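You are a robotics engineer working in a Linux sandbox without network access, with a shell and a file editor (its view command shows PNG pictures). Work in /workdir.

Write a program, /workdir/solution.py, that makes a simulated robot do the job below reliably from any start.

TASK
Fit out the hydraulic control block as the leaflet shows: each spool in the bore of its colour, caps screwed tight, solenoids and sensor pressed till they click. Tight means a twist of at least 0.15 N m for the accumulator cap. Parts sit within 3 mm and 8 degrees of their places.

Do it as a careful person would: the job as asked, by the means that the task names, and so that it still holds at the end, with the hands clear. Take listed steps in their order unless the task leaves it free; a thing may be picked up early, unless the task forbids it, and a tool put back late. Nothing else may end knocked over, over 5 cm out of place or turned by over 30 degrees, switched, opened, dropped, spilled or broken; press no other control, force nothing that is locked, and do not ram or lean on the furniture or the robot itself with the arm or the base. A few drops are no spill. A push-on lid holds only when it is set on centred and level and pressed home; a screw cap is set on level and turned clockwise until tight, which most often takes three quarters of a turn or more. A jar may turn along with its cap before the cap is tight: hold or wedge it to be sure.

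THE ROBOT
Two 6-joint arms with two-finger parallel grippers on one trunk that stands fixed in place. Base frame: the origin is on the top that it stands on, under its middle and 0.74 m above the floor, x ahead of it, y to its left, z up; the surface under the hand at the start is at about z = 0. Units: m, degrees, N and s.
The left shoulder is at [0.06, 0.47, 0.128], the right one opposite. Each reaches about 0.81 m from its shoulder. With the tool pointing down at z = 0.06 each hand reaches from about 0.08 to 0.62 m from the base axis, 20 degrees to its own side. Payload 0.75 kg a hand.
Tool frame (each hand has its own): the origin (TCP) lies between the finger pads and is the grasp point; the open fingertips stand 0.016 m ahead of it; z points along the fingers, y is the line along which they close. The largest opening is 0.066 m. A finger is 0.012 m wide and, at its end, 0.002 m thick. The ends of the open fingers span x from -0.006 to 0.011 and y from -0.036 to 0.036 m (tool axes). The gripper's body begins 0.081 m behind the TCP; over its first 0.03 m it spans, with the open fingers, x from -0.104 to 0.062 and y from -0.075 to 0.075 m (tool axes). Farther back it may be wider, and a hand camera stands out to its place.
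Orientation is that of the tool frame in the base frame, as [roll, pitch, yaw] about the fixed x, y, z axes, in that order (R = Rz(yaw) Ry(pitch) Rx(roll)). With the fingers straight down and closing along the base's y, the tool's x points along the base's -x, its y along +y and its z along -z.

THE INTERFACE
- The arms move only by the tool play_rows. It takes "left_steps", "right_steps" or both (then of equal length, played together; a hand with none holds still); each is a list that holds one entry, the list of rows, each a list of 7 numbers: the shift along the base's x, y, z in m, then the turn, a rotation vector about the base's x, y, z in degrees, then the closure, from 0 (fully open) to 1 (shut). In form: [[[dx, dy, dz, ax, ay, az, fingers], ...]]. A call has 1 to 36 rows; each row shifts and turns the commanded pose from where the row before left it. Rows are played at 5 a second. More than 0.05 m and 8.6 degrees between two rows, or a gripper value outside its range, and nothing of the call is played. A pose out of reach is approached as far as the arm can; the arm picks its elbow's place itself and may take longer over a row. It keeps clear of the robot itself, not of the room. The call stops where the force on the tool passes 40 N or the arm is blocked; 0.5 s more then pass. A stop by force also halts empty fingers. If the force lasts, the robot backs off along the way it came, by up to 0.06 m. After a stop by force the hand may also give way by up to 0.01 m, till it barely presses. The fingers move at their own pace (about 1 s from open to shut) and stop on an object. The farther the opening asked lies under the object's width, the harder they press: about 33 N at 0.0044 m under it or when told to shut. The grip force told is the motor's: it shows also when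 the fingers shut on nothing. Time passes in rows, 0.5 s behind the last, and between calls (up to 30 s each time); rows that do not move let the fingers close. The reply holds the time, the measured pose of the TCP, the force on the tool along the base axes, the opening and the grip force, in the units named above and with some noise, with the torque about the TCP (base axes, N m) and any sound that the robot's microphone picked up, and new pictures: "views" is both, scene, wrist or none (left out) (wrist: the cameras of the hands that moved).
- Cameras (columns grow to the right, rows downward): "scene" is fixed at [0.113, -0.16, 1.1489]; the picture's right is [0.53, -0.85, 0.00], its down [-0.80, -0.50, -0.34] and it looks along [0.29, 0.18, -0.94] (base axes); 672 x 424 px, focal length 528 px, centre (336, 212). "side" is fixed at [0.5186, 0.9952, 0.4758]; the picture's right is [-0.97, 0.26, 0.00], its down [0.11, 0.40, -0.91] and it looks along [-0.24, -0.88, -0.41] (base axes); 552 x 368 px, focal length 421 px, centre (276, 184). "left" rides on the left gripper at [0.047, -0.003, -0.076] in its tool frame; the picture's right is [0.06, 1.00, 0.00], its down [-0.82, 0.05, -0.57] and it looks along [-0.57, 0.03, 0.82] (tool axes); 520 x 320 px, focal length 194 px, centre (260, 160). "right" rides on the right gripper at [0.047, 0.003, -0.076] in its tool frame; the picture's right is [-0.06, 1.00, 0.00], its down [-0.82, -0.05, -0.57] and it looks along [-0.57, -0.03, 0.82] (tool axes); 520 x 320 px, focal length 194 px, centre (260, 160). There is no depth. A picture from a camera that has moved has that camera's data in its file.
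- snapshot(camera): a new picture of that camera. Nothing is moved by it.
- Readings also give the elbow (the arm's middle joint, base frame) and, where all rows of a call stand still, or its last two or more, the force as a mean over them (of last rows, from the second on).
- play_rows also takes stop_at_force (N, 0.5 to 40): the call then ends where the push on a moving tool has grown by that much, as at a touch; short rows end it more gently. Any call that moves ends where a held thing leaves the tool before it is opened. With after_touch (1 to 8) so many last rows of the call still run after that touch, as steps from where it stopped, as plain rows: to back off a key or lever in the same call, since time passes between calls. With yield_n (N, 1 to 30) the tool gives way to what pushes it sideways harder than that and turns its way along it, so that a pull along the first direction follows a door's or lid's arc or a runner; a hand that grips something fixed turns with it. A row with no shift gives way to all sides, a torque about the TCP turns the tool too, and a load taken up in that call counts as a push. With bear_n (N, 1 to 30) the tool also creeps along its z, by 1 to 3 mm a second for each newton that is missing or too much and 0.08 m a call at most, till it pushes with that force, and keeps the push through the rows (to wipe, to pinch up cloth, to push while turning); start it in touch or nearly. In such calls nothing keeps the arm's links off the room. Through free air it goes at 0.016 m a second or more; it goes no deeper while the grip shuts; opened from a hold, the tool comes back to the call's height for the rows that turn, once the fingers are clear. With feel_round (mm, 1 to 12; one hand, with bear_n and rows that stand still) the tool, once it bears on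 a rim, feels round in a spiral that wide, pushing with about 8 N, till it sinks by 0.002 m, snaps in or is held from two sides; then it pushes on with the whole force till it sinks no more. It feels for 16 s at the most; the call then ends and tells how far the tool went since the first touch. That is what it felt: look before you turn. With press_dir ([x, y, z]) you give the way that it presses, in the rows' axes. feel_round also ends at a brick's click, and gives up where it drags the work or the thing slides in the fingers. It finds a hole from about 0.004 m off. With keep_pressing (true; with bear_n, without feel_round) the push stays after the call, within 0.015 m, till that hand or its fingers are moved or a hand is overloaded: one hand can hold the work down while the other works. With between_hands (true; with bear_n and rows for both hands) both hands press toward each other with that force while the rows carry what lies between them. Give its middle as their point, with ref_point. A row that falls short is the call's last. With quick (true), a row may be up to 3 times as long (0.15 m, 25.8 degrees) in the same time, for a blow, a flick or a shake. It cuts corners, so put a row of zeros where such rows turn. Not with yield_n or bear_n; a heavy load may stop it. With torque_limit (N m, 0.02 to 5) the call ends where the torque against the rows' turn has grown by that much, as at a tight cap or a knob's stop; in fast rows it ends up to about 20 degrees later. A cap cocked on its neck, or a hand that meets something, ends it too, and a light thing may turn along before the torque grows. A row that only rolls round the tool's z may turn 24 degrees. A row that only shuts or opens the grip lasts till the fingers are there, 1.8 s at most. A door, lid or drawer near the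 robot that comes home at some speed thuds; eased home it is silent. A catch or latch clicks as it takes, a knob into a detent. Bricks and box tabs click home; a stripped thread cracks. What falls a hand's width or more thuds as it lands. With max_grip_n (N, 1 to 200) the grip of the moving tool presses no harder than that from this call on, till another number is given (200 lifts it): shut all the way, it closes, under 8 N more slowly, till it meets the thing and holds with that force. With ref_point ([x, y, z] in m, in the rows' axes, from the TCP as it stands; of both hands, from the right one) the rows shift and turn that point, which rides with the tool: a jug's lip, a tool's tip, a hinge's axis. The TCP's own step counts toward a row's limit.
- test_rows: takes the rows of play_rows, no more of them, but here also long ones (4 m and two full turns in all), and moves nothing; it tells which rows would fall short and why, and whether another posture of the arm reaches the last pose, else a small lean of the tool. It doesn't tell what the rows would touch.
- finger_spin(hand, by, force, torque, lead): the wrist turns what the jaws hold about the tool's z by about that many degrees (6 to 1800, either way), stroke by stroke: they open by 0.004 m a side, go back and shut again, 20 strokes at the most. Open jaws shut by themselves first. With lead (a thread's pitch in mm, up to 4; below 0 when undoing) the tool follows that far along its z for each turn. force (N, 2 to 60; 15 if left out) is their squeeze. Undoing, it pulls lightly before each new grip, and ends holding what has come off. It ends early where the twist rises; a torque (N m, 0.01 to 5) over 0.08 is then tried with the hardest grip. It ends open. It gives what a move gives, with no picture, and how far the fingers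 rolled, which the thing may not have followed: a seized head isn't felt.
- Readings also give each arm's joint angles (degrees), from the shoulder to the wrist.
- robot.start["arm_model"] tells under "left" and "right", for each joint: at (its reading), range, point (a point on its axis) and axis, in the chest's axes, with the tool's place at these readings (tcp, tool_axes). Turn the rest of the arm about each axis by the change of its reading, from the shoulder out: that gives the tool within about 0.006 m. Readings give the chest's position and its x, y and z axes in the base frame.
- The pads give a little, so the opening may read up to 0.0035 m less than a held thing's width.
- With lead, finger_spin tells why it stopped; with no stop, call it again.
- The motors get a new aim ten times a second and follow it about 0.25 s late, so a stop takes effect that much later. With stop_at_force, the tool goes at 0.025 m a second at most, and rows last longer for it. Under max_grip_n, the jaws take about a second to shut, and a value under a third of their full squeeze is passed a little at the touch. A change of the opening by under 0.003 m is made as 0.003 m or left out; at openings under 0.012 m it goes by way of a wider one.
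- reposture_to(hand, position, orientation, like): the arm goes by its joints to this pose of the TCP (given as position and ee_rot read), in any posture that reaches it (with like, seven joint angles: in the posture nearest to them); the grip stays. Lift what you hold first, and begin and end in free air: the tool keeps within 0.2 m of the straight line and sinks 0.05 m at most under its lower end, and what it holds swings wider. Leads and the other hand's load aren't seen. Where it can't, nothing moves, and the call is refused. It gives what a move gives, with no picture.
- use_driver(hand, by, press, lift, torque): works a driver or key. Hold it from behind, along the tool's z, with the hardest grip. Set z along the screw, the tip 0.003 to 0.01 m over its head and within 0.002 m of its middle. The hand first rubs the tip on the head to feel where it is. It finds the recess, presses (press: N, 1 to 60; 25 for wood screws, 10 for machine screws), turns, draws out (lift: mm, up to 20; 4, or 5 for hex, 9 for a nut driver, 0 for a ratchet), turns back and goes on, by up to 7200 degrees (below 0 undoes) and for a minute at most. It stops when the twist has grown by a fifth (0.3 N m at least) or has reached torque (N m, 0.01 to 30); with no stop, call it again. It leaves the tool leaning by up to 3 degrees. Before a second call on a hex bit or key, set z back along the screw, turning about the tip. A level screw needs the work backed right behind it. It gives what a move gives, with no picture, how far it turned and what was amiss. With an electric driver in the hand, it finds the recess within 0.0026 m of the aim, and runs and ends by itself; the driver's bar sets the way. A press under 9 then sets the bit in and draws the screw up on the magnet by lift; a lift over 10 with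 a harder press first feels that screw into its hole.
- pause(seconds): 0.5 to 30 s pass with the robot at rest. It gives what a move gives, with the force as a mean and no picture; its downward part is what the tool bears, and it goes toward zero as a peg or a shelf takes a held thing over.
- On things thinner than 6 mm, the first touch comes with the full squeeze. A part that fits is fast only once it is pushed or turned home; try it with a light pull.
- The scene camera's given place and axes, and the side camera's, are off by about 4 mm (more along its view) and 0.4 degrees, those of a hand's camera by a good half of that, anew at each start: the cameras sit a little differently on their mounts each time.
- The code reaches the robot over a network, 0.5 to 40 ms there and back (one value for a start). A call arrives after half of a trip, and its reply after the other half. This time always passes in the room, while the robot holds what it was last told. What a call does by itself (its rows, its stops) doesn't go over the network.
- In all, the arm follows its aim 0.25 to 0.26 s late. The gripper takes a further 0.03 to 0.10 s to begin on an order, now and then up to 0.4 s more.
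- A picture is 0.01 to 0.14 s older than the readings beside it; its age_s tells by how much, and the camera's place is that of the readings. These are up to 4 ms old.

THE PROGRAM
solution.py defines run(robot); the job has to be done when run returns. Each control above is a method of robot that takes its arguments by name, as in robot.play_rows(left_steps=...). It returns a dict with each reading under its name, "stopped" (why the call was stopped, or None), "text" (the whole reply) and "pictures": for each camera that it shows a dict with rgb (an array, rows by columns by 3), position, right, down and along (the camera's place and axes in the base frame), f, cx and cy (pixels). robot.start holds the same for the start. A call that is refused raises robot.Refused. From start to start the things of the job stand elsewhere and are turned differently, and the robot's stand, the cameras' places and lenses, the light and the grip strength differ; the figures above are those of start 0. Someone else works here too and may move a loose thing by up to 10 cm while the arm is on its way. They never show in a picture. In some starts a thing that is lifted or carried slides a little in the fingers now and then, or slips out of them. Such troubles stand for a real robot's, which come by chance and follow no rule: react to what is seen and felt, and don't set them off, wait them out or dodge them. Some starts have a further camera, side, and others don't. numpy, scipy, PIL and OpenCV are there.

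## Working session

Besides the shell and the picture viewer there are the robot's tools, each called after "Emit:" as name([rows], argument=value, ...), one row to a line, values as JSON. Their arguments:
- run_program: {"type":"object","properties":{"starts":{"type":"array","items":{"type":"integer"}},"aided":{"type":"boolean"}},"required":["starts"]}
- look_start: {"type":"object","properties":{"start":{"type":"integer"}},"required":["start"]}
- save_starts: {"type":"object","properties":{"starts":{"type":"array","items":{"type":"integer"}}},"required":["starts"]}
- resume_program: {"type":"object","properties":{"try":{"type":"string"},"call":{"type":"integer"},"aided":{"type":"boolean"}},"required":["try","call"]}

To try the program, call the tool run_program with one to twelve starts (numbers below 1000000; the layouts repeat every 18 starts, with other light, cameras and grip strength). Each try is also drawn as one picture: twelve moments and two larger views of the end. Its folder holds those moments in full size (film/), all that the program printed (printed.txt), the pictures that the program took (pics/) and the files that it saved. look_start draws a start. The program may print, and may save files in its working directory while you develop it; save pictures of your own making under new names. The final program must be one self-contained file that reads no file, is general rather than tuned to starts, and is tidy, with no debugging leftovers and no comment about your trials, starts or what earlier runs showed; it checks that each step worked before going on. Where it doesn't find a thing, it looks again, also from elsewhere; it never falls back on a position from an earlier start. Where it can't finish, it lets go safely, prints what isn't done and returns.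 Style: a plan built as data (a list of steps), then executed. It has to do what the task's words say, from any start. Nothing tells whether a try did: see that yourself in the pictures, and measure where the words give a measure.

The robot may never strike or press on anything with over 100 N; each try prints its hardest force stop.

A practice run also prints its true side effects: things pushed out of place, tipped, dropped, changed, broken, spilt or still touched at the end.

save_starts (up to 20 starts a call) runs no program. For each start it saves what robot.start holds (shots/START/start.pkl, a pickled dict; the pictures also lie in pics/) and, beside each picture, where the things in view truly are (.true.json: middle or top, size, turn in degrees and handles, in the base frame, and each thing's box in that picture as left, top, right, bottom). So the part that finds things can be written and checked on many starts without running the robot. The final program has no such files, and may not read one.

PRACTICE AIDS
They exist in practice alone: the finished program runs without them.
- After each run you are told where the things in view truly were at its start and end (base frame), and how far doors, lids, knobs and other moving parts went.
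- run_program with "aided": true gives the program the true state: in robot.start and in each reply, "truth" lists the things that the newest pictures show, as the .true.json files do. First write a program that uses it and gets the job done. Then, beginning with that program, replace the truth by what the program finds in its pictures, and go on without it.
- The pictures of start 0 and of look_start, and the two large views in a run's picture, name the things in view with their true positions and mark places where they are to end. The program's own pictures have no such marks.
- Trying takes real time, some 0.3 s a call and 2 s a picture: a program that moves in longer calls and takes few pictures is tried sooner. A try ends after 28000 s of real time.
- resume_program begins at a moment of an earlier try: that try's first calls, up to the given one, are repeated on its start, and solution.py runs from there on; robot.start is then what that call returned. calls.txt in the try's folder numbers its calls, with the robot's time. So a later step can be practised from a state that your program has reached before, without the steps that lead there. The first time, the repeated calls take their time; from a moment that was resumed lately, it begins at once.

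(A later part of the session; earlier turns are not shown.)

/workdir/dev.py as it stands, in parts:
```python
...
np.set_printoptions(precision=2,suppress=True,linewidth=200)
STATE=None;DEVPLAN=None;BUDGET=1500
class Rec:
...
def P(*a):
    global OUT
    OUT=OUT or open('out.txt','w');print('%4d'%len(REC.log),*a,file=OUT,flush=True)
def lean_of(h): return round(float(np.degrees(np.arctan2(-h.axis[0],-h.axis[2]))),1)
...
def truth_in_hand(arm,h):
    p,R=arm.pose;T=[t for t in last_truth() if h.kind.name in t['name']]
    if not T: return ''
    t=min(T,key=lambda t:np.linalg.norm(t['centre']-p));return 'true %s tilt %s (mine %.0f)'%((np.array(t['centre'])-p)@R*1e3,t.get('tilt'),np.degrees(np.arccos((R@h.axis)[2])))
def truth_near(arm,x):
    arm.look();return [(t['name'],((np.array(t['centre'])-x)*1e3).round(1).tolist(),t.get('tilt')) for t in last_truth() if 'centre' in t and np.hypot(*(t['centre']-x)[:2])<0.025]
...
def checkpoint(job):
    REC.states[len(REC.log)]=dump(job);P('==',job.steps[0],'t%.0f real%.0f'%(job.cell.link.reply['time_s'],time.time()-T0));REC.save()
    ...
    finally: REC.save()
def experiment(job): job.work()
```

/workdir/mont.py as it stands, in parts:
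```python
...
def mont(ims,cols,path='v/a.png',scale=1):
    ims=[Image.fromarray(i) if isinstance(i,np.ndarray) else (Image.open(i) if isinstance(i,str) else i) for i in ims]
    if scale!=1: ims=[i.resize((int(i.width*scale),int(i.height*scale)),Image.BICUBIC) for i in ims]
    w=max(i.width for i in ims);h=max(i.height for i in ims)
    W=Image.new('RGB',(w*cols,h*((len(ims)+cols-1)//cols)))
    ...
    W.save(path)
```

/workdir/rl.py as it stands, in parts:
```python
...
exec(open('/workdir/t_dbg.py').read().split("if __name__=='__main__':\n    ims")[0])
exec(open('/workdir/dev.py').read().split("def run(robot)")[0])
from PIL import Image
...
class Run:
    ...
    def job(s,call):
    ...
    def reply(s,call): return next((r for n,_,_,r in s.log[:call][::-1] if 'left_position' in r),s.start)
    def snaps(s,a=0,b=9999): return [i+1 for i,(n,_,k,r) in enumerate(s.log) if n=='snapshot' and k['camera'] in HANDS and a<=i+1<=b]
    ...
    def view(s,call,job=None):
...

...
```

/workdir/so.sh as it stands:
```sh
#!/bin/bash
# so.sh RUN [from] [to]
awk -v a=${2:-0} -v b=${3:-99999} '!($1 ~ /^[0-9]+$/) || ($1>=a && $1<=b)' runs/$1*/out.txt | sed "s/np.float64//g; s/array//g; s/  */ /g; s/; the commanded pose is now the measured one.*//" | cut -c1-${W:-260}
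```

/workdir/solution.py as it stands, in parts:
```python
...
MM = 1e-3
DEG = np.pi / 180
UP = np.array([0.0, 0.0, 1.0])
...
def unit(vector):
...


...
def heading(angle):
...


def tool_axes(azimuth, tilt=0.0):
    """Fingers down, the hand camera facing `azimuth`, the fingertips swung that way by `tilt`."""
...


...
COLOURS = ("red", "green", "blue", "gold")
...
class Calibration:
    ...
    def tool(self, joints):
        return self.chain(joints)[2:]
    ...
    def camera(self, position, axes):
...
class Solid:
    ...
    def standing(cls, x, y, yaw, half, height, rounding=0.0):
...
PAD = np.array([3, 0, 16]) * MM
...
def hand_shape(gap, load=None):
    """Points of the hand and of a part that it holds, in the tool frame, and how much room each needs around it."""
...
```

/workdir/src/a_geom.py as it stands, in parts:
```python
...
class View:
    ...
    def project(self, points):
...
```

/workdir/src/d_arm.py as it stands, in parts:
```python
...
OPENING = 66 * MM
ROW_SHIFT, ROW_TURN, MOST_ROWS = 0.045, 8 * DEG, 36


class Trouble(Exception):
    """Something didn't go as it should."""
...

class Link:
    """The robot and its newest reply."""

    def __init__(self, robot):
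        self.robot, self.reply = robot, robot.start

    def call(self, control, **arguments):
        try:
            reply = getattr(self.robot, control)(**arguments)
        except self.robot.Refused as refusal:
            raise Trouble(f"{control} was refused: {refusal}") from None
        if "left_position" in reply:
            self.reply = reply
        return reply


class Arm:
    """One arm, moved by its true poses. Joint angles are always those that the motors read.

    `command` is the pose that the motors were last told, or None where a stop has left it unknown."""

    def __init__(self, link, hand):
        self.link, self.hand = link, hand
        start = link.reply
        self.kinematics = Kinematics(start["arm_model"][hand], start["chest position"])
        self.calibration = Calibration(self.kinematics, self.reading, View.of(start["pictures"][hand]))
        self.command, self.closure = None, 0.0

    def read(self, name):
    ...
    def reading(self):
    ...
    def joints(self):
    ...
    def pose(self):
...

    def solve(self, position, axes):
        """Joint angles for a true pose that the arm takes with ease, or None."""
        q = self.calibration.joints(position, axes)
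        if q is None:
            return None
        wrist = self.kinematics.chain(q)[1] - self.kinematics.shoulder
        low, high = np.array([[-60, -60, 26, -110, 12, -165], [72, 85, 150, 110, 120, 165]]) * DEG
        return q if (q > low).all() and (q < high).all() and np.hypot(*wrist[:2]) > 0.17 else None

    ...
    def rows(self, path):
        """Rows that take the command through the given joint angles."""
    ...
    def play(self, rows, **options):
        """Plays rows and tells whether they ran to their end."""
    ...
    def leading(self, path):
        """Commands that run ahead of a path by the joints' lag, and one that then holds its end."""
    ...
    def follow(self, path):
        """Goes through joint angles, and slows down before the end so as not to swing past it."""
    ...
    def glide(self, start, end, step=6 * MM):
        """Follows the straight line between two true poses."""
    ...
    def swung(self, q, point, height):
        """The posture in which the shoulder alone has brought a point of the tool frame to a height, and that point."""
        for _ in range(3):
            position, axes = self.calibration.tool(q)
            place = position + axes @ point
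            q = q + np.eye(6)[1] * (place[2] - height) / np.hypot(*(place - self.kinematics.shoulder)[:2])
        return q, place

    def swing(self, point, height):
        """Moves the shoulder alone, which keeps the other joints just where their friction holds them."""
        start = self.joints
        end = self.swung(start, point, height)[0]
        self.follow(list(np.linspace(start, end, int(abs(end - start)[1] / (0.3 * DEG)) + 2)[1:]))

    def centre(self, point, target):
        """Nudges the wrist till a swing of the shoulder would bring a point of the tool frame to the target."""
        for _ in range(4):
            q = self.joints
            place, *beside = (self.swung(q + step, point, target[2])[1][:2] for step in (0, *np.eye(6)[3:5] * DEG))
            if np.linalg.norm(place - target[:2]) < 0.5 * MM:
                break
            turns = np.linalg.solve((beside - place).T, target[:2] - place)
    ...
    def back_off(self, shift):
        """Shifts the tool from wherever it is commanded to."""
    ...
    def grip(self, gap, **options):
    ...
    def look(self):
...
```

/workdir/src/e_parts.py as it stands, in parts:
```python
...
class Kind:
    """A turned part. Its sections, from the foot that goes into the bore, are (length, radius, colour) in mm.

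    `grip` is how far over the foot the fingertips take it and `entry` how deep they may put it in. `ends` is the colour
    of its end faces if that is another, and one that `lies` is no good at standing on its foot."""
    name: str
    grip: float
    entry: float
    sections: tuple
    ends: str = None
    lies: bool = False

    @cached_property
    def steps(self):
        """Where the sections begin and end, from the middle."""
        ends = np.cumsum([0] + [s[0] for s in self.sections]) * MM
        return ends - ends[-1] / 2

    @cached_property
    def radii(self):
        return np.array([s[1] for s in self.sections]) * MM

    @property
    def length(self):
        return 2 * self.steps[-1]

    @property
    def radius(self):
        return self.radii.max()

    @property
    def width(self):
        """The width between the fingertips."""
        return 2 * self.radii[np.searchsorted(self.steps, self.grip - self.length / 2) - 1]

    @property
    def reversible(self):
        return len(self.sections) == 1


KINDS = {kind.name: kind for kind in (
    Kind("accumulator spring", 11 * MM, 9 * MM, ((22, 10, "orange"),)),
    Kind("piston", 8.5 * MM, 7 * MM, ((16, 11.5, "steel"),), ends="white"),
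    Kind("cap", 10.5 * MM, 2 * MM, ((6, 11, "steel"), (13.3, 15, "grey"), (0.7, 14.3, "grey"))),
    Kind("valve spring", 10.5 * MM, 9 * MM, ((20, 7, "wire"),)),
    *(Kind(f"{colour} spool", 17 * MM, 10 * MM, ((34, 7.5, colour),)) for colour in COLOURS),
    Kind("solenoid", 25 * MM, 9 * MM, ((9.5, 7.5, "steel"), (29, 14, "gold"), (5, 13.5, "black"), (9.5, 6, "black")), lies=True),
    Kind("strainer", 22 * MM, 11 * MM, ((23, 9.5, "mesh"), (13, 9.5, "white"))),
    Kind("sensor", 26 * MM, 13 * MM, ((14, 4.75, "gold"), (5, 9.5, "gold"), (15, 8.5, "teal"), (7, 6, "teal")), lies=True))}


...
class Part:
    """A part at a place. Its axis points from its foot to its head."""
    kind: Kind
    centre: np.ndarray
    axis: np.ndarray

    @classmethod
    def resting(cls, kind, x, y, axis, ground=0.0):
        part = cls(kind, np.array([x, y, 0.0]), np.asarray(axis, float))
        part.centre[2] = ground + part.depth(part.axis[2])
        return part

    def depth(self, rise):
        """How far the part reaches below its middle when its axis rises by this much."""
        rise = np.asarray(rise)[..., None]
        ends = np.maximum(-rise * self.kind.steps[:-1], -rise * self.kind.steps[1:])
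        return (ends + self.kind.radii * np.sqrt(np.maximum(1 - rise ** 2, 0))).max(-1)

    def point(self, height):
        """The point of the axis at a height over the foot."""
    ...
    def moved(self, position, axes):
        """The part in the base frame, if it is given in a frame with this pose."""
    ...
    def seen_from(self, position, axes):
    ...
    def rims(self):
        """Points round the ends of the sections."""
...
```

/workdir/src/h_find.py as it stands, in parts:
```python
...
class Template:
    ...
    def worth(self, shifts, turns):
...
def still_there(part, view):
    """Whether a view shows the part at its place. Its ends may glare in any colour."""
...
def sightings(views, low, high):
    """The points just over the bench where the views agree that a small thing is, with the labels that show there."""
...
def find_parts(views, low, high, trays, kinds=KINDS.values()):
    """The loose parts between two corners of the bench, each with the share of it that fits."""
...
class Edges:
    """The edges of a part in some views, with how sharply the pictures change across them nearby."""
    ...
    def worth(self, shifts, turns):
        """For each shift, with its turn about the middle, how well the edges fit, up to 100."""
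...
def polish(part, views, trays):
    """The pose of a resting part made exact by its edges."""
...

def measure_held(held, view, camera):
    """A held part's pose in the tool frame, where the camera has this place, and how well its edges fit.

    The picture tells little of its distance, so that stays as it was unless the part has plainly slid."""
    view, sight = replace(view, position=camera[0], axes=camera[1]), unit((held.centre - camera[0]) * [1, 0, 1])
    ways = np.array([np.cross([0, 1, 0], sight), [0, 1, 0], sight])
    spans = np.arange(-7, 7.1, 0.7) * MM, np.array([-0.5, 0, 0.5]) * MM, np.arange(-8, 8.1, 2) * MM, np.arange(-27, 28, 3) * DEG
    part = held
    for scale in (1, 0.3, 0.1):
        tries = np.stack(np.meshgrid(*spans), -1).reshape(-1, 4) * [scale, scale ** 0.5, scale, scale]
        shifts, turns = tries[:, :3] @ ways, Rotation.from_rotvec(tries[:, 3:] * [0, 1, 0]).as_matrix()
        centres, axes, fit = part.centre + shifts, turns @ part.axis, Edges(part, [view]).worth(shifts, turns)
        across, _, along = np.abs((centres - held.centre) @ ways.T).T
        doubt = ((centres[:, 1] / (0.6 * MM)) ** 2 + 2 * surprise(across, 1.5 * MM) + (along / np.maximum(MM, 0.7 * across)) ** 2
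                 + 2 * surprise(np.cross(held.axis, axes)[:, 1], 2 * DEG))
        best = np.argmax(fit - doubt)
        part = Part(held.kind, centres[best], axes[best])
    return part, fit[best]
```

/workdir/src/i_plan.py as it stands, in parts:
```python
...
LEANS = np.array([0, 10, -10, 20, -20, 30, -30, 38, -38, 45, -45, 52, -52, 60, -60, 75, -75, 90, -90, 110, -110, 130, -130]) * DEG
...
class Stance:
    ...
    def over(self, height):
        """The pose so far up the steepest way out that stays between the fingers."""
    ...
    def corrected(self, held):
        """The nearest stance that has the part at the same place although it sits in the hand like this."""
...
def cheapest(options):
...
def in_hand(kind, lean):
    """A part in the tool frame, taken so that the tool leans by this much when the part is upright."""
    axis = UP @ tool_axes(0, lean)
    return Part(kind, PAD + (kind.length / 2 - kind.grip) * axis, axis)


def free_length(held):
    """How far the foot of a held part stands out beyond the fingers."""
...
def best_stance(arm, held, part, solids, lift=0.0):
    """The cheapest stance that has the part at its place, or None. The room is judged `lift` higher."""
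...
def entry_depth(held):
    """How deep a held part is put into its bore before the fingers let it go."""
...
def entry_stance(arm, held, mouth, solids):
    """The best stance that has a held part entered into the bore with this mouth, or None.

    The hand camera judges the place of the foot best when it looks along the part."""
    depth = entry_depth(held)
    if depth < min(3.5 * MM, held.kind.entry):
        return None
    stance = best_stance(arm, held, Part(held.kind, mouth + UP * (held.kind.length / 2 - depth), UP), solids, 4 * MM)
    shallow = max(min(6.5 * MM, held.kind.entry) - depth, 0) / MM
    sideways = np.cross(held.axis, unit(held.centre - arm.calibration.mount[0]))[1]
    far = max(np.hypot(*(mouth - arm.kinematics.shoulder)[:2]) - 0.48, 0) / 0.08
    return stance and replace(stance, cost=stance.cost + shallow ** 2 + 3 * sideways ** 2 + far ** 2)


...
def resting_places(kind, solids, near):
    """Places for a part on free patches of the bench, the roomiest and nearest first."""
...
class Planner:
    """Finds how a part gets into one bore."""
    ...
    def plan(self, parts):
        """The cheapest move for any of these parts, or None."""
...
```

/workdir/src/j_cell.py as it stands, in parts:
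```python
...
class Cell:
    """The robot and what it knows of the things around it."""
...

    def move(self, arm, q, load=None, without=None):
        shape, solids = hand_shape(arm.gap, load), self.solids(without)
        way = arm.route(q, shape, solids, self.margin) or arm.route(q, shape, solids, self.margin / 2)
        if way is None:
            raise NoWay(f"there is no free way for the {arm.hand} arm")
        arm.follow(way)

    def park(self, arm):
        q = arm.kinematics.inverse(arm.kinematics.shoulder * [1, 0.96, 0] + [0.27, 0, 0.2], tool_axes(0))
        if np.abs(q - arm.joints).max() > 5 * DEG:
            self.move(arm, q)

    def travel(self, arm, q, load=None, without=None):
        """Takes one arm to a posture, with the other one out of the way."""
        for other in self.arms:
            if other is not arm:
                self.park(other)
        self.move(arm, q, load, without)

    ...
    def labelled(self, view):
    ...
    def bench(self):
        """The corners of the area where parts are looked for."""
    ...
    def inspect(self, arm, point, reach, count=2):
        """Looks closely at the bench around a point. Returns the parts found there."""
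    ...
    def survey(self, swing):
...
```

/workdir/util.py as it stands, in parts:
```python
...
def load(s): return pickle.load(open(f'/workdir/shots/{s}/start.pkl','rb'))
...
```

```bash
cd /workdir && W=330 ./so.sh 021
```

```text
 5 grasp left 0.0 [ 0.38 -0.57 -0.16] 0.0289 [50.69 22.36 83.54 -1.97 74.8 0.31]
 6 [{'name': 'accumulator cap', 'centre': [0.353, 0.125, 0.084], 'size': [0.03, 0.03, 0.02], 'yaw': -137.0, 'tilt': 0, 'foot_top_z': [0.074, 0.094]}]
 6 sign -1.0
 8 roll 150.0 True lag -0.43 z 0.1 [ 0.08 -0.28] [0.09, 0.02, -0.02] [0.3, 0.5, -0.6] 0.0418 0.1
 10 roll 90.0 True lag 0.48 z 0.0 [ 0.17 -0.07] [-0.1, -0.2, 0.01] [-0.7, 0.6, 0.4] 0.0287 33.2
 11 roll 30.0 True lag 0.64 z -0.2 [ 0.18 -0.17] [0.19, -0.05, 0.03] [0.7, -0.4, 0.2] 0.0287 33.1
 12 roll -30.0 True lag 0.56 z -0.6 [ 0.08 -0.27] [0.23, -0.04, 0.05] [2.3, -4.5, 1.6] 0.0287 32.7
 13 roll -90.0 True lag 0.45 z -0.7 [-0.12 -0.17] [0.07, -0.11, 0.03] [1.9, -3.1, -0.2] 0.0287 32.9
 14 roll -150.0 True lag 0.36 z -0.6 [ 0.08 -0.27] [0.12, -0.19, 0.04] [-1.1, -0.1, -0.7] 0.0287 33.5
 15 [(0.083, -76.0)]
 18 roll 150.0 True lag -0.14 z 0.5 [ 0.18 -0.38] [0.09, 0.04, -0.03] [1.2, -1.2, 0.3] 0.0416 0.0
 20 roll 90.0 True lag 0.25 z 0.5 [-0.12 -0.17] [-0.08, -0.19, 0.0] [1.1, -1.0, 0.3] 0.0287 33.4
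 21 roll 30.0 True lag 0.24 z 0.3 [-0.02 0.03] [-0.05, -0.17, 0.03] [-1.0, 2.0, 0.2] 0.0287 33.2
 22 roll -30.0 True lag 0.22 z 0.2 [0.08 0.13] [0.21, -0.21, 0.05] [-0.6, 0.5, -0.6] 0.0285 33.9
 23 roll -90.0 True lag 0.29 z 0.0 [0.38 0.03] [-0.18, -0.25, 0.02] [-2.6, 2.4, -0.7] 0.0287 33.2
 24 roll -150.0 True lag 0.36 z -0.1 [ 0.28 -0.08] [-0.08, -0.23, -0.01] [-1.7, 2.1, -1.2] 0.0287 33.0
 25 [(0.082, -13.0)]
 28 roll 150.0 True lag -0.14 z 1.6 [-0.01 -0.68] [-0.07, -0.15, -0.05] [-2.4, 3.1, -2.2] 0.0416 0.1
 30 roll 90.0 True lag 0.48 z 1.7 [-0.22 -0.58] [-0.06, -0.09, 0.06] [-1.6, 1.4, 0.3] 0.0287 32.9
 31 roll 30.0 True lag 0.35 z 1.4 [-0.23 0.03] [0.28, -0.01, 0.02] [1.0, -2.5, 0.6] 0.0287 32.5
 32 roll -30.0 True lag 0.39 z 1.1 [-0.03 0.14] [0.21, -0.11, 0.06] [0.8, -0.6, 1.2] 0.0287 33.2
 33 roll -90.0 True lag 0.23 z 1.0 [0.58 0.03] [-0.08, -0.15, 0.02] [-1.5, 1.8, 0.1] 0.0287 33.1
 34 roll -150.0 True lag 0.35 z 0.8 [ 0.69 -0.27] [0.23, -0.01, 0.06] [1.7, -3.7, 0.8] 0.0287 33.3
 35 [(0.08, 49.0)]
 38 roll 150.0 True lag -0.47 z 2.3 [ 0.2 -1.38] [0.12, 0.01, -0.03] [1.2, -0.5, 1.6] 0.0416 0.0
 40 roll 90.0 True lag 0.82 z 2.3 [-0.52 -0.77] [-0.15, 0.0, 0.06] [-2.0, 1.5, -0.3] 0.0287 32.8
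 41 roll 30.0 True lag 1.00 z 2.2 [-0.74 0.23] [0.16, 0.18, 0.06] [0.5, -1.7, 4.2] 0.0287 32.9
 42 roll -30.0 True lag 1.06 z 1.7 [-0.04 0.73] [0.18, -0.18, 0.12] [-2.0, 2.3, 1.0] 0.0285 32.6
 43 ! play_rows {'stopped': 'stopped in row 8 (left hand): the torque grew by the amount asked
 43 roll -90.0 False lag 16.56 z 1.6 [-0.5 -1.07] [0.14, 0.05, -0.19] [2.1, -1.7, 1.9] 0.0287 33.4
 44 [(0.079, -151.0)]
 47 roll 150.0 True lag -0.05 z 2.1 [ 0.21 -1.76] [0.07, -0.01, -0.04] [0.7, 0.2, 0.1] 0.0416 0.1
 49 ! play_rows {'stopped': 'stopped in row 9 (left hand): the held thing left the tool
 49 roll 90.0 False lag 3.88 z 2.1 [-11.39 -11.71] [0.13, 0.08, -0.03] [2.0, -3.3, 1.6] 0.0 24.8
 50 [(0.079, -151.0)]
 54 roll 92.95888464140788 True lag 0.01 z 2.5 [-11.91 -11.02] [-0.17, 0.0, 0.0] [-9.1, -2.9, -0.8] 0.0 23.8
 55 roll 91.95888464140788 True lag 0.20 z 2.6 [-11.81 -11.02] [-0.16, -0.01, 0.0] [-8.2, -3.3, -1.5] 0.0 23.8
 56 roll 90.95888464140788 True lag 0.04 z 2.7 [-11.8 -11.13] [-0.17, -0.02, 0.02] [-8.7, -3.4, -1.2] 0.0 23.4
 57 roll 88.95888464140788 True lag 0.14 z 2.8 [-11.7 -11.13] [-0.2, -0.03, 0.02] [-9.0, -4.1, -1.1] 0.0 24.2
 58 roll 85.95888464140788 True lag -0.05 z 2.8 [-11.8 -11.13] [-0.12, 0.04, 0.03] [-6.3, -6.8, 0.9] 0.0 23.7
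 59 roll 81.95888464140788 True lag 0.17 z 2.9 [-11.8 -11.23] [-0.17, -0.04, 0.02] [-7.9, -5.0, -1.0] 0.0 23.9
 60 [(0.079, -151.0)]
 62 ! finger_spin {'stopped': 'the jaws are shut, and hold nothing'}
 63 [(0.079, -151.0)]
```

```bash
cd /workdir
cat > /tmp/a.py <<'E'
exec(open('/workdir/rl.py').read())
r=Run('020')
for c in range(133,140): n,_,k,rep=r.log[c-1];print(c,n,rep.get('right_position'),rep.get('right_finger_gap'),rep.get('time_s'),len(k.get('right_steps',[[]])[0]),rep.get('heard'))
k=r.log[135][2]['right_steps'][0];print(np.cumsum(np.array(k)[:,:3],0)+r.log[133][3]['right_position'])
for c in r.snaps(136,175): print(c,r.log[c-1][2]['camera'],[(t['centre'],t['tilt']) for t in r.log[c-1][3]['truth'] if 'solenoid' in t['name']])
E
python3 /tmp/a.py
```

```text
133 play_rows [0.4798, -0.1422, 0.0359] 0.026 753.7 2 None
134 play_rows [0.4857, -0.1434, 0.0651] 0.0258 756.2 10 None
135 play_rows [0.2301, -0.1565, 0.1184] 0.0258 764.1 36 None
136 play_rows [0.197, -0.179, 0.064] 0.0 767.0 13 None
137 play_rows [0.197, -0.1791, 0.0639] 0.0 768.1 0 None
138 play_rows [0.197, -0.1792, 0.0638] 0.0 769.5 0 None
139 play_rows [0.1969, -0.1793, 0.0638] 0.0 771.5 0 None
[[ 0.48 -0.15  0.06]
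 [ 0.47 -0.15  0.06]
 [ 0.47 -0.16  0.06]
 [ 0.46 -0.16  0.06]
 [ 0.45 -0.17  0.05]
 [ 0.45 -0.17  0.02]
 [ 0.45 -0.17  0.01]
 [ 0.45 -0.17 -0.  ]
 [ 0.45 -0.17 -0.  ]
 [ 0.45 -0.17 -0.  ]
 [ 0.45 -0.17 -0.  ]
 [ 0.45 -0.17 -0.  ]
 [ 0.45 -0.16  0.  ]]
144 left [([0.186, 0.069, 0.014], 90), ([0.407, 0.125, 0.095], 0), ([0.195, -0.178, 0.014], 90), ([0.501, -0.33, 0.014], 90)]
146 left [([0.186, 0.069, 0.014], 90), ([0.407, 0.125, 0.095], 0), ([0.195, -0.178, 0.014], 90), ([0.501, -0.33, 0.014], 90)]
149 left [([0.186, 0.069, 0.014], 90), ([0.407, 0.125, 0.095], 0), ([0.195, -0.178, 0.014], 90), ([0.501, -0.33, 0.014], 90)]
151 left [([0.186, 0.069, 0.014], 90), ([0.407, 0.125, 0.095], 0), ([0.195, -0.178, 0.014], 90), ([0.501, -0.33, 0.014], 90)]
153 left [([0.186, 0.069, 0.014], 90), ([0.407, 0.125, 0.095], 0), ([0.195, -0.178, 0.014], 90), ([0.501, -0.33, 0.014], 90)]
160 right [([0.186, 0.069, 0.014], 90), ([0.407, 0.125, 0.095], 0), ([0.195, -0.178, 0.014], 90), ([0.501, -0.33, 0.014], 90)]
162 right [([0.186, 0.069, 0.014], 90), ([0.407, 0.125, 0.095], 0), ([0.195, -0.178, 0.014], 90), ([0.501, -0.33, 0.014], 90)]
164 right [([0.186, 0.069, 0.014], 90), ([0.407, 0.125, 0.095], 0), ([0.195, -0.178, 0.014], 90), ([0.501, -0.33, 0.014], 90)]
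167 right [([0.186, 0.069, 0.014], 90), ([0.407, 0.125, 0.095], 0), ([0.195, -0.178, 0.014], 90), ([0.501, -0.33, 0.014], 90)]
169 right [([0.186, 0.069, 0.014], 90), ([0.407, 0.125, 0.095], 0), ([0.195, -0.178, 0.014], 90), ([0.501, -0.33, 0.014], 90)]
172 left [([0.186, 0.069, 0.014], 90), ([0.407, 0.125, 0.095], 0), ([0.195, -0.178, 0.014], 90), ([0.501, -0.33, 0.014], 90)]
174 left [([0.186, 0.069, 0.014], 90), ([0.407, 0.125, 0.095], 0), ([0.195, -0.178, 0.014], 90), ([0.501, -0.33, 0.014], 90)]
```

```bash
cd /workdir && cat > /tmp/a.py <<'E'
exec(open('/workdir/rl.py').read())
r=Run('020');job=r.job(160);job.cell.loose={p:s for p,s in job.cell.loose.items()}
V=[r.view(c,job) for c in (160,162,164,167,169)]
c=np.array([.195,-.18,.014])
print([(v.project(c).round(),np.linalg.norm(v.position-c).round(2)) for v in V])
print(sightings(V,c[:2]-0.14,c[:2]+0.14))
print(find_parts(V,c[:2]-0.14,c[:2]+0.14,job.cell.trays))
mont([v.rgb for v in V[:3]]+[PAL[v.labels].astype('u1') for v in V[:3]],3,scale=0.8)
E
python3 /tmp/a.py
```

```text
[(array([679.,  18.]), np.float64(0.31)), (array([-239., -428.]), np.float64(0.25)), (array([-22., 190.]), np.float64(0.38)), (array([342., 296.]), np.float64(0.47)), (array([192., 145.]), np.float64(0.49))]
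[(array([ 0.2 , -0.21,  0.01]), array([0.02, 0.  , 0.  , 0.  , 0.  , 0.2 , 0.04, 0.  , 0.  , 0.06, 0.  , 0.  , 0.  ], dtype=float32)), (array([ 0.3 , -0.1 ,  0.01]), array([0.02, 0.02, 0.  , 0.14, 0.01, 0.01, 0.  , 0.  , 0.  , 0.  , 0.  , 0.  , 0.  ], dtype=float32)), (array([ 0.3 , -0.19,  0.01]), array([0.02, 0.1 , 0.  , 0.  , 0.  , 0.32, 0.  , 0.  , 0.  , 0.  , 0.  , 0.  , 0.  ], dtype=float32)), (array([ 0.3 , -0.13,  0.01]), array([0.02, 0.04, 0.  , 0.  , 0.  , 0.29, 0.  , 0.  , 0.  , 0.  , 0.  , 0.  , 0.  ], dtype=float32))]
[(Part(kind=Kind(name='solenoid', grip=0.025, entry=0.009000000000000001, sections=((9.5, 7.5, 'steel'), (29, 14, 'gold'), (5, 13.5, 'black'), (9.5, 6, 'black')), ends=None, lies=True), centre=array([ 0.2 , -0.18,  0.02]), axis=array([0.56, 0.83, 0.03])), np.float64(0.5118375984631113)), (Part(kind=Kind(name='strainer', grip=0.022, entry=0.011, sections=((23, 9.5, 'mesh'), (13, 9.5, 'white')), ends=None, lies=False), centre=array([ 0.31, -0.11,  0.01]), axis=array([0.31, 0.95, 0.  ])), np.float64(0.65287374686761)), (Part(kind=Kind(name='valve spring', grip=0.0105, entry=0.009000000000000001, sections=((20, 7, 'wire'),), ends=None, lies=False), centre=array([ 0.29, -0.17,  0.01]), axis=array([-0.76,  0.42,  0.5 ])), np.float64(0.525664050614116))]
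```

View /workdir/v/a.png

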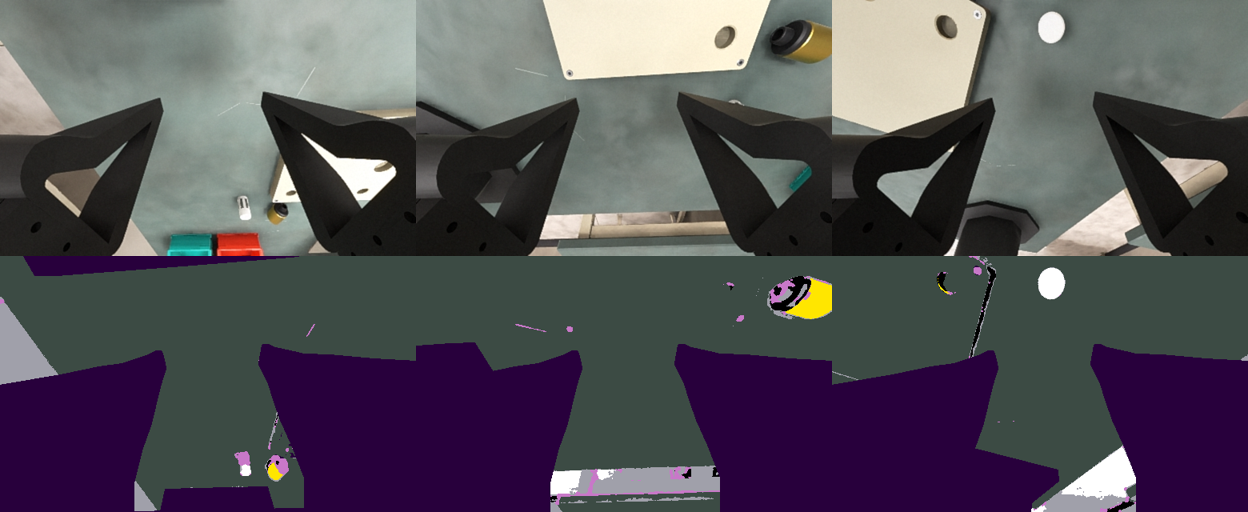

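```bash
cd /workdir && cp -r src /tmp/src_020 && python3 - <<'E'
def sub(f,a,b):
    s=open(f).read();assert s.count(a)==1,(f,a,s.count(a));open(f,'w').write(s.replace(a,b))
f='src/e_parts.py'
sub(f,'''    `grip` is how far over the foot the fingertips take it and `entry` how deep they may put it in. `ends` is the colour
    of its end faces if that is another, and one that `lies` is no good at standing on its foot."""''',
'''    `grip` is how far over the foot the fingertips take it and `entry` how deep they may put it in. One that stays in
    sight ends `seat` deep. `ends` is the colour of its end faces, and one that `lies` is no good at standing."""''')
sub(f,'''    ends: str = None
''','''    seat: float = None
    ends: str = None
''')
sub(f,'''(0.7, 14.3, "grey"))),''','''(0.7, 14.3, "grey")), seat=6.5 * MM),''')
sub(f,'''25 * MM, 9 * MM, ((9.5, 7.5, "steel"), (29, 14, "gold"), (5, 13.5, "black"), (9.5, 6, "black")), lies=True),''',
'''25 * MM, 7 * MM, ((9.5, 7.5, "steel"), (29, 14, "gold"), (5, 13.5, "black"), (9.5, 6, "black")),
         seat=8 * MM, lies=True),''')
sub(f,'''(13, 9.5, "white"))),''','''(13, 9.5, "white")), seat=22 * MM),''')
sub(f,'''(7, 6, "teal")), lies=True))}''','''(7, 6, "teal")),
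         seat=14 * MM, lies=True))}''')
sub(f,'''    def depth(self, rise):''','''    @classmethod
    def entered(cls, kind, mouth, depth):
        return cls(kind, mouth + UP * (kind.length / 2 - depth), UP)

    def depth(self, rise):''')
f='src/i_plan.py'
sub(f,'''    """A part in the tool frame, taken so that the tool leans by this much when the part is upright."""
    axis = UP @ tool_axes(0, lean)
    return Part(kind, PAD + (kind.length / 2 - kind.grip) * axis, axis)''','''    """A part in the tool frame, taken so that the tool leans by this much when the part is upright.

    Fingers that come from its side reach beyond its axis, or they would squeeze it out."""
    axis = UP @ tool_axes(0, lean)
    beyond = min(4.5 * MM, 0.18 * kind.width) * axis[0] * np.cross([0, 1, 0], axis)
    return Part(kind, PAD + beyond + (kind.length / 2 - kind.grip) * axis, axis)''')
sub(f,'''Part(held.kind, mouth + UP * (held.kind.length / 2 - depth), UP), solids''','''Part.entered(held.kind, mouth, depth), solids''')
f='src/d_arm.py'
sub(f,'''    """The robot and its newest reply."""

    def __init__(self, robot):
        self.robot, self.reply = robot, robot.start
''','''    """The robot, its newest reply and the sounds that it has heard."""

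    def __init__(self, robot):
        self.robot, self.reply, self.heard = robot, robot.start, ""
''')
sub(f,'''            self.reply = reply
        return reply''','''            self.reply = reply
        self.heard += str(reply.get("heard", ""))
        return reply''')
sub(f,'''    `command` is the pose that the motors were last told, or None where a stop has left it unknown."""''',
'''    `command` is the pose that the motors were last told, or None where a stop has left it unknown.
    `load` is the part that the hand has taken, in the tool frame."""''')
sub(f,'''        self.command, self.closure = None, 0.0
''','''        self.command, self.closure, self.load = None, 0.0, None
''')
sub(f,'''    def solve(self, position, axes):''','''    @property
    def twist(self):
        return abs(self.read("ft_torque") @ self.reading[1][:, 2])

    def place(self, point, q=None):
        """Where a point of the tool frame is."""
        position, axes = self.calibration.tool(self.joints if q is None else q)
        return position + axes @ point

    def holds(self, kind):
        return self.closure == 1 and -4 * MM < self.gap - kind.width < 1.5 * MM

    def solve(self, position, axes):''')
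sub(f,'''            position, axes = self.calibration.tool(q)
            place = position + axes @ point
''','''            place = self.place(point, q)
''')
sub(f,'''    def swing(self, point, height):
        """Moves the shoulder alone, which keeps the other joints just where their friction holds them."""
        start = self.joints
        end = self.swung(start, point, height)[0]
        self.follow(list(np.linspace(start, end, int(abs(end - start)[1] / (0.3 * DEG)) + 2)[1:]))
''','''    def swing(self, point, height):
        """Moves the shoulder alone, which keeps the other joints just where their friction holds them."""
        self.follow(ramp(self.joints, self.swung(self.joints, point, height)[0]))

    def press(self, q, point, force):
        """Goes to a posture in which a point of the tool frame touches something, and pushes it straight down."""
        levers = np.array([self.place(point, q + step) - self.place(point, q) for step in np.eye(6) * MM])[:, 2] / MM
        self.follow(ramp(self.joints, q) + ramp(q, q - force * levers / STIFFNESS))

    def rolled(self, q, angle):
        """The posture with the tool rolled to this angle, which grows clockwise as the wrist sees it."""
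        return np.r_[q[:5], angle * self.kinematics.signs[5]]
''')
sub(f,'''class Link:''','''def ramp(start, end, step=0.3 * DEG):
    return list(np.linspace(start, end, int(np.abs(end - start).max() / step) + 2)[1:])


class Link:''')
sub(f,'''ROW_SHIFT, ROW_TURN, MOST_ROWS = 0.045, 8 * DEG, 36
''','''ROW_SHIFT, ROW_TURN, MOST_ROWS = 0.045, 8 * DEG, 36
STIFFNESS = np.array([200, 190, 300, 100, 200, 6.4])  # of the joints, in N m per radian
''')
f='src/j_cell.py'
sub(f,'''    def move(self, arm, q, load=None, without=None):
        shape, solids = hand_shape(arm.gap, load), self.solids(without)''','''    def move(self, arm, q):
        shape, solids = hand_shape(arm.gap, arm.load), self.solids()''')
sub(f,'''    def travel(self, arm, q, load=None, without=None):''','''    def travel(self, arm, q):''')
sub(f,'''        self.move(arm, q, load, without)''','''        self.move(arm, q)''')
f='src/h_find.py'
sub(f,'''def measure_held(''','''def height_over(part, view):
    """How far over its expected place an upright part shows, and how well its edges fit there."""
    span = np.array([-1.2, -0.6, 0, 0.6, 1.2]) * MM
    shifts = np.stack(np.meshgrid(span, span, np.arange(-4, 9, 0.5) * MM), -1).reshape(-1, 3)
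    fit = Edges(part, [view]).worth(shifts, np.tile(np.eye(3), (len(shifts), 1, 1)))
    return shifts[fit.argmax(), 2], fit.max()


def measure_held(''')
E
cat > src/k_job.py <<'E'

# ---------------------------------------------------------------- the job

ACCUMULATORS = ("left accumulator", "right accumulator")
# The leaflet's steps: what is done, with which part, at which bore.
PLAN = (
    *(("put in", "accumulator spring", bore) for bore in ACCUMULATORS),
    *(("put in", "piston", bore) for bore in ACCUMULATORS),
    *((action, "cap", bore) for bore in ACCUMULATORS for action in ("put in", "screw tight")),
    *(("put in", "valve spring", bore) for bore in COLOURS),
    *(("put in", f"{bore} spool", bore) for bore in COLOURS),
    *((action, "solenoid", bore) for bore in COLOURS for action in ("put in", "press home")),
    ("put in", "strainer", "strainer"),
    *((action, "sensor", "sensor") for action in ("put in", "press home")))
APPROACH, CHAMFER = 30 * MM, 1.5 * MM
# Where a bore is felt for, along the fingers and across them.
SEARCH = np.array([(0, 0), (0, 0), (2, 0), (-2, 0), (0, 1.5), (0, -1.5), (4, 0), (-4, 0)]) * MM
# The twist that a tight cap has to bear: the 0.15 N m asked for, the wrist's own friction and a reserve.
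TIGHT = 0.27
STROKE = 150 * DEG
PRESSES = (10, 15, 20, 26, 33)


class Job:
    """Carries out the steps of a plan."""

    def __init__(self, robot, plan):
        self.cell, self.steps = Cell(robot), list(plan)
        self.actions = {"put in": self.put_in, "screw tight": self.screw_tight, "press home": self.press_home}

    def candidates(self, kind):
        """The likeliest loose parts of a kind, no more than the plan still needs."""
        needed = sum(step[:2] == ("put in", kind.name) for step in self.steps)
        return sorted((part for part in self.cell.loose if part.kind == kind), key=self.cell.loose.get)[-needed:]

    def choose(self, kind, bore):
        """The way to go on with a part of this kind that has just been seen from close by."""
        cell, seen, surveys = self.cell, [], 0
        for _ in range(10):
            planner = Planner(cell.arms, kind, cell.mouth(bore), cell.solids)
            move = planner.plan(seen) or planner.plan([part for part in self.candidates(kind) if part not in seen])
            P('  plan', move and (move.take.arm.hand, (move.part.centre * 1e3).round(), lean_of(move.take.held), round(move.cost, 1), move.rest and move.rest.centre))  # dev
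            if move is None:
                surveys += 1
                if surveys > 2:
                    break
                cell.survey(surveys * 10 * DEG)
                seen = []
            elif move.part in seen:
                return move
            else:
                seen = self.find_again(move.take.arm, move.part)
        raise Trouble(f"no {kind.name} was found that a hand can take")

    def find_again(self, arm, part):
        """The parts of its kind that show where a part was. If none does, the bench around is searched."""
        seen = [other for other in self.cell.inspect(arm, part.centre, 0.035) if other.kind == part.kind]
        self.cell.loose.pop(part, None)
        if not seen:
            self.cell.inspect(arm, part.centre, 0.13, 5)
        return seen

    def pick(self, part, take):
        """Takes a part from the bench. Tells whether it was where it had been seen and is now in the hand."""
        cell, arm = self.cell, take.arm
        arm.grip(take.gap)
        cell.travel(arm, arm.solve(*take.over(APPROACH)))
        view = cell.labelled(arm.look())
        if not still_there(part, view):
            P('  NOT THERE')  # dev
            return False
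        exact = polish(part, cell.close_ups + [view], cell.trays)
        goal = take.position + (exact.centre - part.centre) * [1, 1, 0.5] - UP * MM, take.axes
        arm.glide(take.over(APPROACH), goal)
        held = exact.seen_from(*arm.pose)
        if arm.pose[0][2] - goal[0][2] < 5 * MM:
            arm.grip(0)
        P('  grip: polish', (exact.centre - part.centre) * 1e3, 'miss', (arm.pose[0] - goal[0] - UP * MM) * 1e3, 'gap', arm.gap)  # dev
        if arm.holds(part.kind):
            del cell.loose[part]
            axis = held.axis * np.sign(held.axis @ take.held.axis)
            arm.load = Part(part.kind, held.centre * [1, 0, 1], unit(axis * [1, 0, 1]))
        else:
            P('  NO HOLD')  # dev
            arm.grip(take.gap)
        arm.glide(goal, take.over(APPROACH))
        return arm.load is not None

    def line_up(self, arm, find_stance):
        """Carries the load over the place that `find_stance` has for it. Returns the stance there, or None."""
        for _ in range(3):
            stance = find_stance(arm.load)
            if stance is None:
                break
            self.cell.travel(arm, arm.solve(*stance.over(APPROACH)))
            if not arm.holds(arm.load.kind):
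                raise Trouble(f"the {arm.load.kind.name} has left the hand")
            arm.load, fit = measure_held(arm.load, arm.look(), arm.calibration.camera(np.zeros(3), np.eye(3)))
            P('  held', stance.held.centre * 1e3, lean_of(stance.held), '->', arm.load.centre * 1e3, lean_of(arm.load), 'fit %.0f' % fit, truth_in_hand(arm, arm.load))  # dev
            if np.linalg.norm(arm.load.rims() - stance.held.rims(), axis=1).max() < 2.5 * MM:
                return stance.corrected(arm.load)
        return None

    def set_down(self, arm, rest=None):
        """Lays the load on the bench, at the given place if that can be done."""
        cell, kind = self.cell, arm.load.kind
        axes = [UP] * (not kind.lies) + [heading(a) for a in np.arange(0, 360, 30) * DEG]
        spots = resting_places(kind, cell.solids(), arm.pose[0] * [1, 1, 0])[:12]
        for rest in [rest] * (rest is not None) + [Part.resting(kind, *spot[:2], axis) for axis in axes for spot in spots]:
            stance = self.line_up(arm, lambda held: best_stance(arm, held, rest, cell.solids()))
            if stance is not None:
                arm.glide(stance.over(APPROACH), stance.over(-MM))
                arm.grip(stance.gap)
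                arm.load, cell.loose[rest] = None, 1.0
                arm.glide(stance.over(-MM), stance.over(APPROACH))
                return
        raise Trouble(f"there is no place to lay the {kind.name} down")

    def fetch(self, kind, bore):
        """Takes a part, by way of a resting place where it must. Returns the arm that has it."""
        for _ in range(8):
            move = self.choose(kind, bore)
            if self.pick(move.part, move.take):
                if move.rest is None:
                    return move.take.arm
                self.set_down(move.take.arm, move.rest)
        raise Trouble(f"no {kind.name} could be taken")

    def enter(self, stance, mouth, offset):
        """Lowers the foot of the load into a bore, aiming so far beside its middle. Tells whether it went in."""
        arm, foot, depth = stance.arm, stance.held.point(0), entry_depth(stance.held)
        q = arm.calibration.joints(stance.position + offset + UP * (depth - CHAMFER), stance.axes)
        arm.follow([arm.swung(q, foot, mouth[2] + 12 * MM)[0]])
        arm.centre(foot, mouth + offset - UP * CHAMFER)
        for goal in (5 * MM, depth) if depth > 7.5 * MM else (depth,):
            for push in (0, 2 * MM, 4 * MM):
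                arm.swing(foot, mouth[2] - goal - push)
                P('   down %.1f' % (goal * 1e3), (arm.place(foot) - mouth) * 1e3)  # dev
                if arm.place(foot)[2] < mouth[2] - goal + 1.8 * MM:
                    break
            else:
                return depth < 2 * CHAMFER
        return True

    def let_go(self, stance):
        """Opens the hand on an entered part. One that should sink is felt for, and is held again if it has stuck."""
        arm, kind = stance.arm, stance.held.kind
        arm.grip(stance.gap)
        if kind.seat is None:
            arm.grip(0)
            if arm.holds(kind):
                P('  STUCK', arm.gap)  # dev
                return
            P('  after', arm.gap) if arm.gap > 0.001 else 0  # dev
            arm.grip(stance.gap)
        arm.load = None

    def put_in(self, kind, bore):
        cell, mouth = self.cell, self.cell.mouth(bore)
        arm = self.fetch(kind, bore)
        for forth, aside in SEARCH:
            stance = self.line_up(arm, lambda held: entry_stance(arm, held, mouth, cell.solids()))
            if stance is None:
                break
            across = unit(stance.axes[:, 1] * [1, 1, 0])
            cell.link.heard = ""
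            if self.enter(stance, mouth, forth * np.cross(across, UP) + aside * across):
                self.let_go(stance)
            arm.glide(arm.pose, stance.over(APPROACH))
            if arm.load is None:
                P('  truth', truth_near(arm, mouth))  # dev
                if kind.seat is not None:
                    cell.fitted[bore] = Part.entered(kind, mouth, kind.seat)
                    P('  height', height_over(cell.fitted[bore], arm.look()))  # dev
                return
        raise Trouble(f"the {kind.name} didn't go into its bore")

    def reach_fitted(self, bore, holds):
        """The best stance that has the part in a bore in one of these ways."""
        cell, part = self.cell, self.cell.fitted[bore]
        stance = cheapest(best_stance(arm, held, part, cell.solids(part)) for arm in cell.arms for held in holds)
        if stance is None:
            raise Trouble(f"no hand gets at the {part.kind.name}")
        return stance

    def screw_tight(self, kind, bore):
        """Turns a cap in strokes of the wrist. Each begins by trying whether the cap already bears the twist."""
        stance = self.reach_fitted(bore, [Part(kind, (PAD[2] + kind.seat + 5 * MM - kind.length / 2) * UP, -UP)])
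        arm = stance.arm
        q = arm.rolled(arm.solve(*stance.over(0)), -STROKE)
        arm.grip(stance.gap)
        self.cell.travel(arm, arm.rolled(arm.solve(*stance.over(APPROACH)), -STROKE))
        for _ in range(9):
            arm.glide(arm.pose, arm.calibration.tool(q))
            arm.grip(0)
            P('  stroke', (arm.pose[0] - stance.position) * 1e3, arm.gap)  # dev
            if not arm.holds(kind):
                raise Trouble("the cap isn't on its bore")
            start = arm.joints
            for angle in (2.5, 5, 7.5, 10):
                arm.follow([arm.rolled(start, angle * DEG - STROKE)])
                P('    twist %.2f lag %.1f' % (arm.twist, angle - 150 - arm.joints[5] * arm.kinematics.signs[5] / DEG)) if arm.twist > 0.08 else 0  # dev
                if arm.twist > TIGHT:
                    arm.grip(stance.gap)
                    arm.glide(arm.pose, (stance.over(APPROACH)[0], arm.pose[1]))
                    P('  truth', truth_near(arm, self.cell.mouth(bore)), 'height', height_over(self.cell.fitted[bore], arm.look()))  # dev
                    return
            arm.play(arm.rows(arm.leading(ramp(arm.joints, arm.rolled(start, STROKE), 5 * DEG))), torque_limit=0.2)
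            P('    rolled to %.0f' % (arm.joints[5] * arm.kinematics.signs[5] / DEG), (arm.pose[0] - stance.position) * 1e3, arm.gap)  # dev
            arm.grip(stance.gap)
            arm.follow(ramp(arm.joints, q + (q - arm.calibration.joints(stance.position + UP * 4 * MM, arm.calibration.tool(q)[1])) * -1, 7.5 * DEG))
        raise Trouble("the cap doesn't get tight")

    def press_home(self, kind, bore):
        """Presses on a part with the shut fingertips, harder and harder, till it clicks."""
        link, top = self.cell.link, self.cell.fitted[bore].point(kind.length)
        stance = self.reach_fitted(bore, [in_hand(replace(kind, grip=kind.length), lean) for lean in LEANS[:7]])
        arm, tip = stance.arm, PAD - [np.clip(30 * stance.axes[2, 0], -4.5, 4.5) * MM, 0, 0]
        arm.grip(0)
        self.cell.travel(arm, arm.swung(arm.solve(*stance.over(0)), tip, top[2] + APPROACH)[0])
        arm.swing(tip, top[2] + 15 * MM)
        arm.centre(tip, top)
        touch = arm.swung(arm.joints, tip, top[2])[0]
        for force in PRESSES:
            arm.press(touch, tip, force)
            P('  press', force, arm.hand, lean_of(stance.held), (arm.place(tip) - top) * 1e3, arm.read('ft_force'))  # dev
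            if "snap" in link.heard:
                break
        arm.glide(arm.pose, stance.over(APPROACH))
        if "snap" not in link.heard:
            raise Trouble(f"the {kind.name} didn't click")

    def free_hands(self):
        """Lifts the hands clear, lays down what they hold and looks for what they have lost."""
        cell = self.cell
        for arm in sorted(cell.arms, key=lambda arm: arm.load is None):
            lost = arm.load and not arm.holds(arm.load.kind) and arm.load.moved(*arm.pose)
            if lost or arm.load is None:
                arm.load = None
                arm.grip(min(arm.gap + 10 * MM, OPENING))
            if arm.command is None or arm.pose[0][2] < 0.14:
                arm.back_off(UP * APPROACH)
            if arm.load:
                self.set_down(arm)
            elif lost:
                P('  lost at', lost.centre * 1e3)  # dev
                if all(part.kind != lost.kind for part in cell.inspect(arm, lost.centre * [1, 1, 0] + UP * 0.01, 0.13, 5)):
                    cell.survey(0)

    def work(self):
        """Carries out the steps in their order, each until it has worked."""
        mishaps = 0
        while self.steps:
            action, name, bore = self.steps[0]
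            try:
                if mishaps:
                    self.free_hands()
                checkpoint(self)  # dev
                self.actions[action](KINDS[name], bore)
            except Trouble as trouble:
                P('TROUBLE', trouble)  # dev
                mishaps += 1
                if mishaps > 4:
                    raise
            else:
                self.steps, mishaps = self.steps[1:], 0

    def finish(self):
        for arm in self.cell.arms:
            self.cell.park(arm)
E
python3 - <<'E'
def sub(f,a,b):
    s=open(f).read();assert s.count(a)==1,(f,a,s.count(a));open(f,'w').write(s.replace(a,b))
f='/workdir/src/k_job.py'
sub(f,'''        q = arm.rolled(arm.solve(*stance.over(0)), -STROKE)
        arm.grip(stance.gap)
        self.cell.travel(arm, arm.rolled(arm.solve(*stance.over(APPROACH)), -STROKE))
        for _ in range(9):
            arm.glide(arm.pose, arm.calibration.tool(q))
''','''        low, raised, high = (arm.rolled(arm.solve(*stance.over(height)), -STROKE) for height in (-MM, 5 * MM, APPROACH))
        arm.grip(stance.gap)
        self.cell.travel(arm, high)
        for _ in range(9):
            arm.glide(arm.pose, arm.calibration.tool(low))
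''')
sub(f,'''            arm.follow(ramp(arm.joints, q + (q - arm.calibration.joints(stance.position + UP * 4 * MM, arm.calibration.tool(q)[1])) * -1, 7.5 * DEG))
''','''            arm.follow(ramp(arm.joints, raised, 7.5 * DEG))
''')
sub('/workdir/dev.py',"def experiment(job): job.work()","def experiment(job): job.work();job.finish();P('DONE real%.0f'%(time.time()-T0));print('DONE')")
sub('/workdir/dev.py',"BUDGET=1500","BUDGET=1300")
E
python3 build.py && python3 -c "
exec(open('solution.py').read())
for l in (0,45,-45,90): h=in_hand(KINDS['solenoid'],l*DEG);print(h.point(.025)*1e3,free_length(h))"
```

```text
[ 3.  0. 16.] 0.025
[ 5.25  0.   13.75] 0.020757359312880717
[ 0.75  0.   13.75] 0.02075735931288072
[ 3.   0.  11.5] 0.0010000000000000044
```

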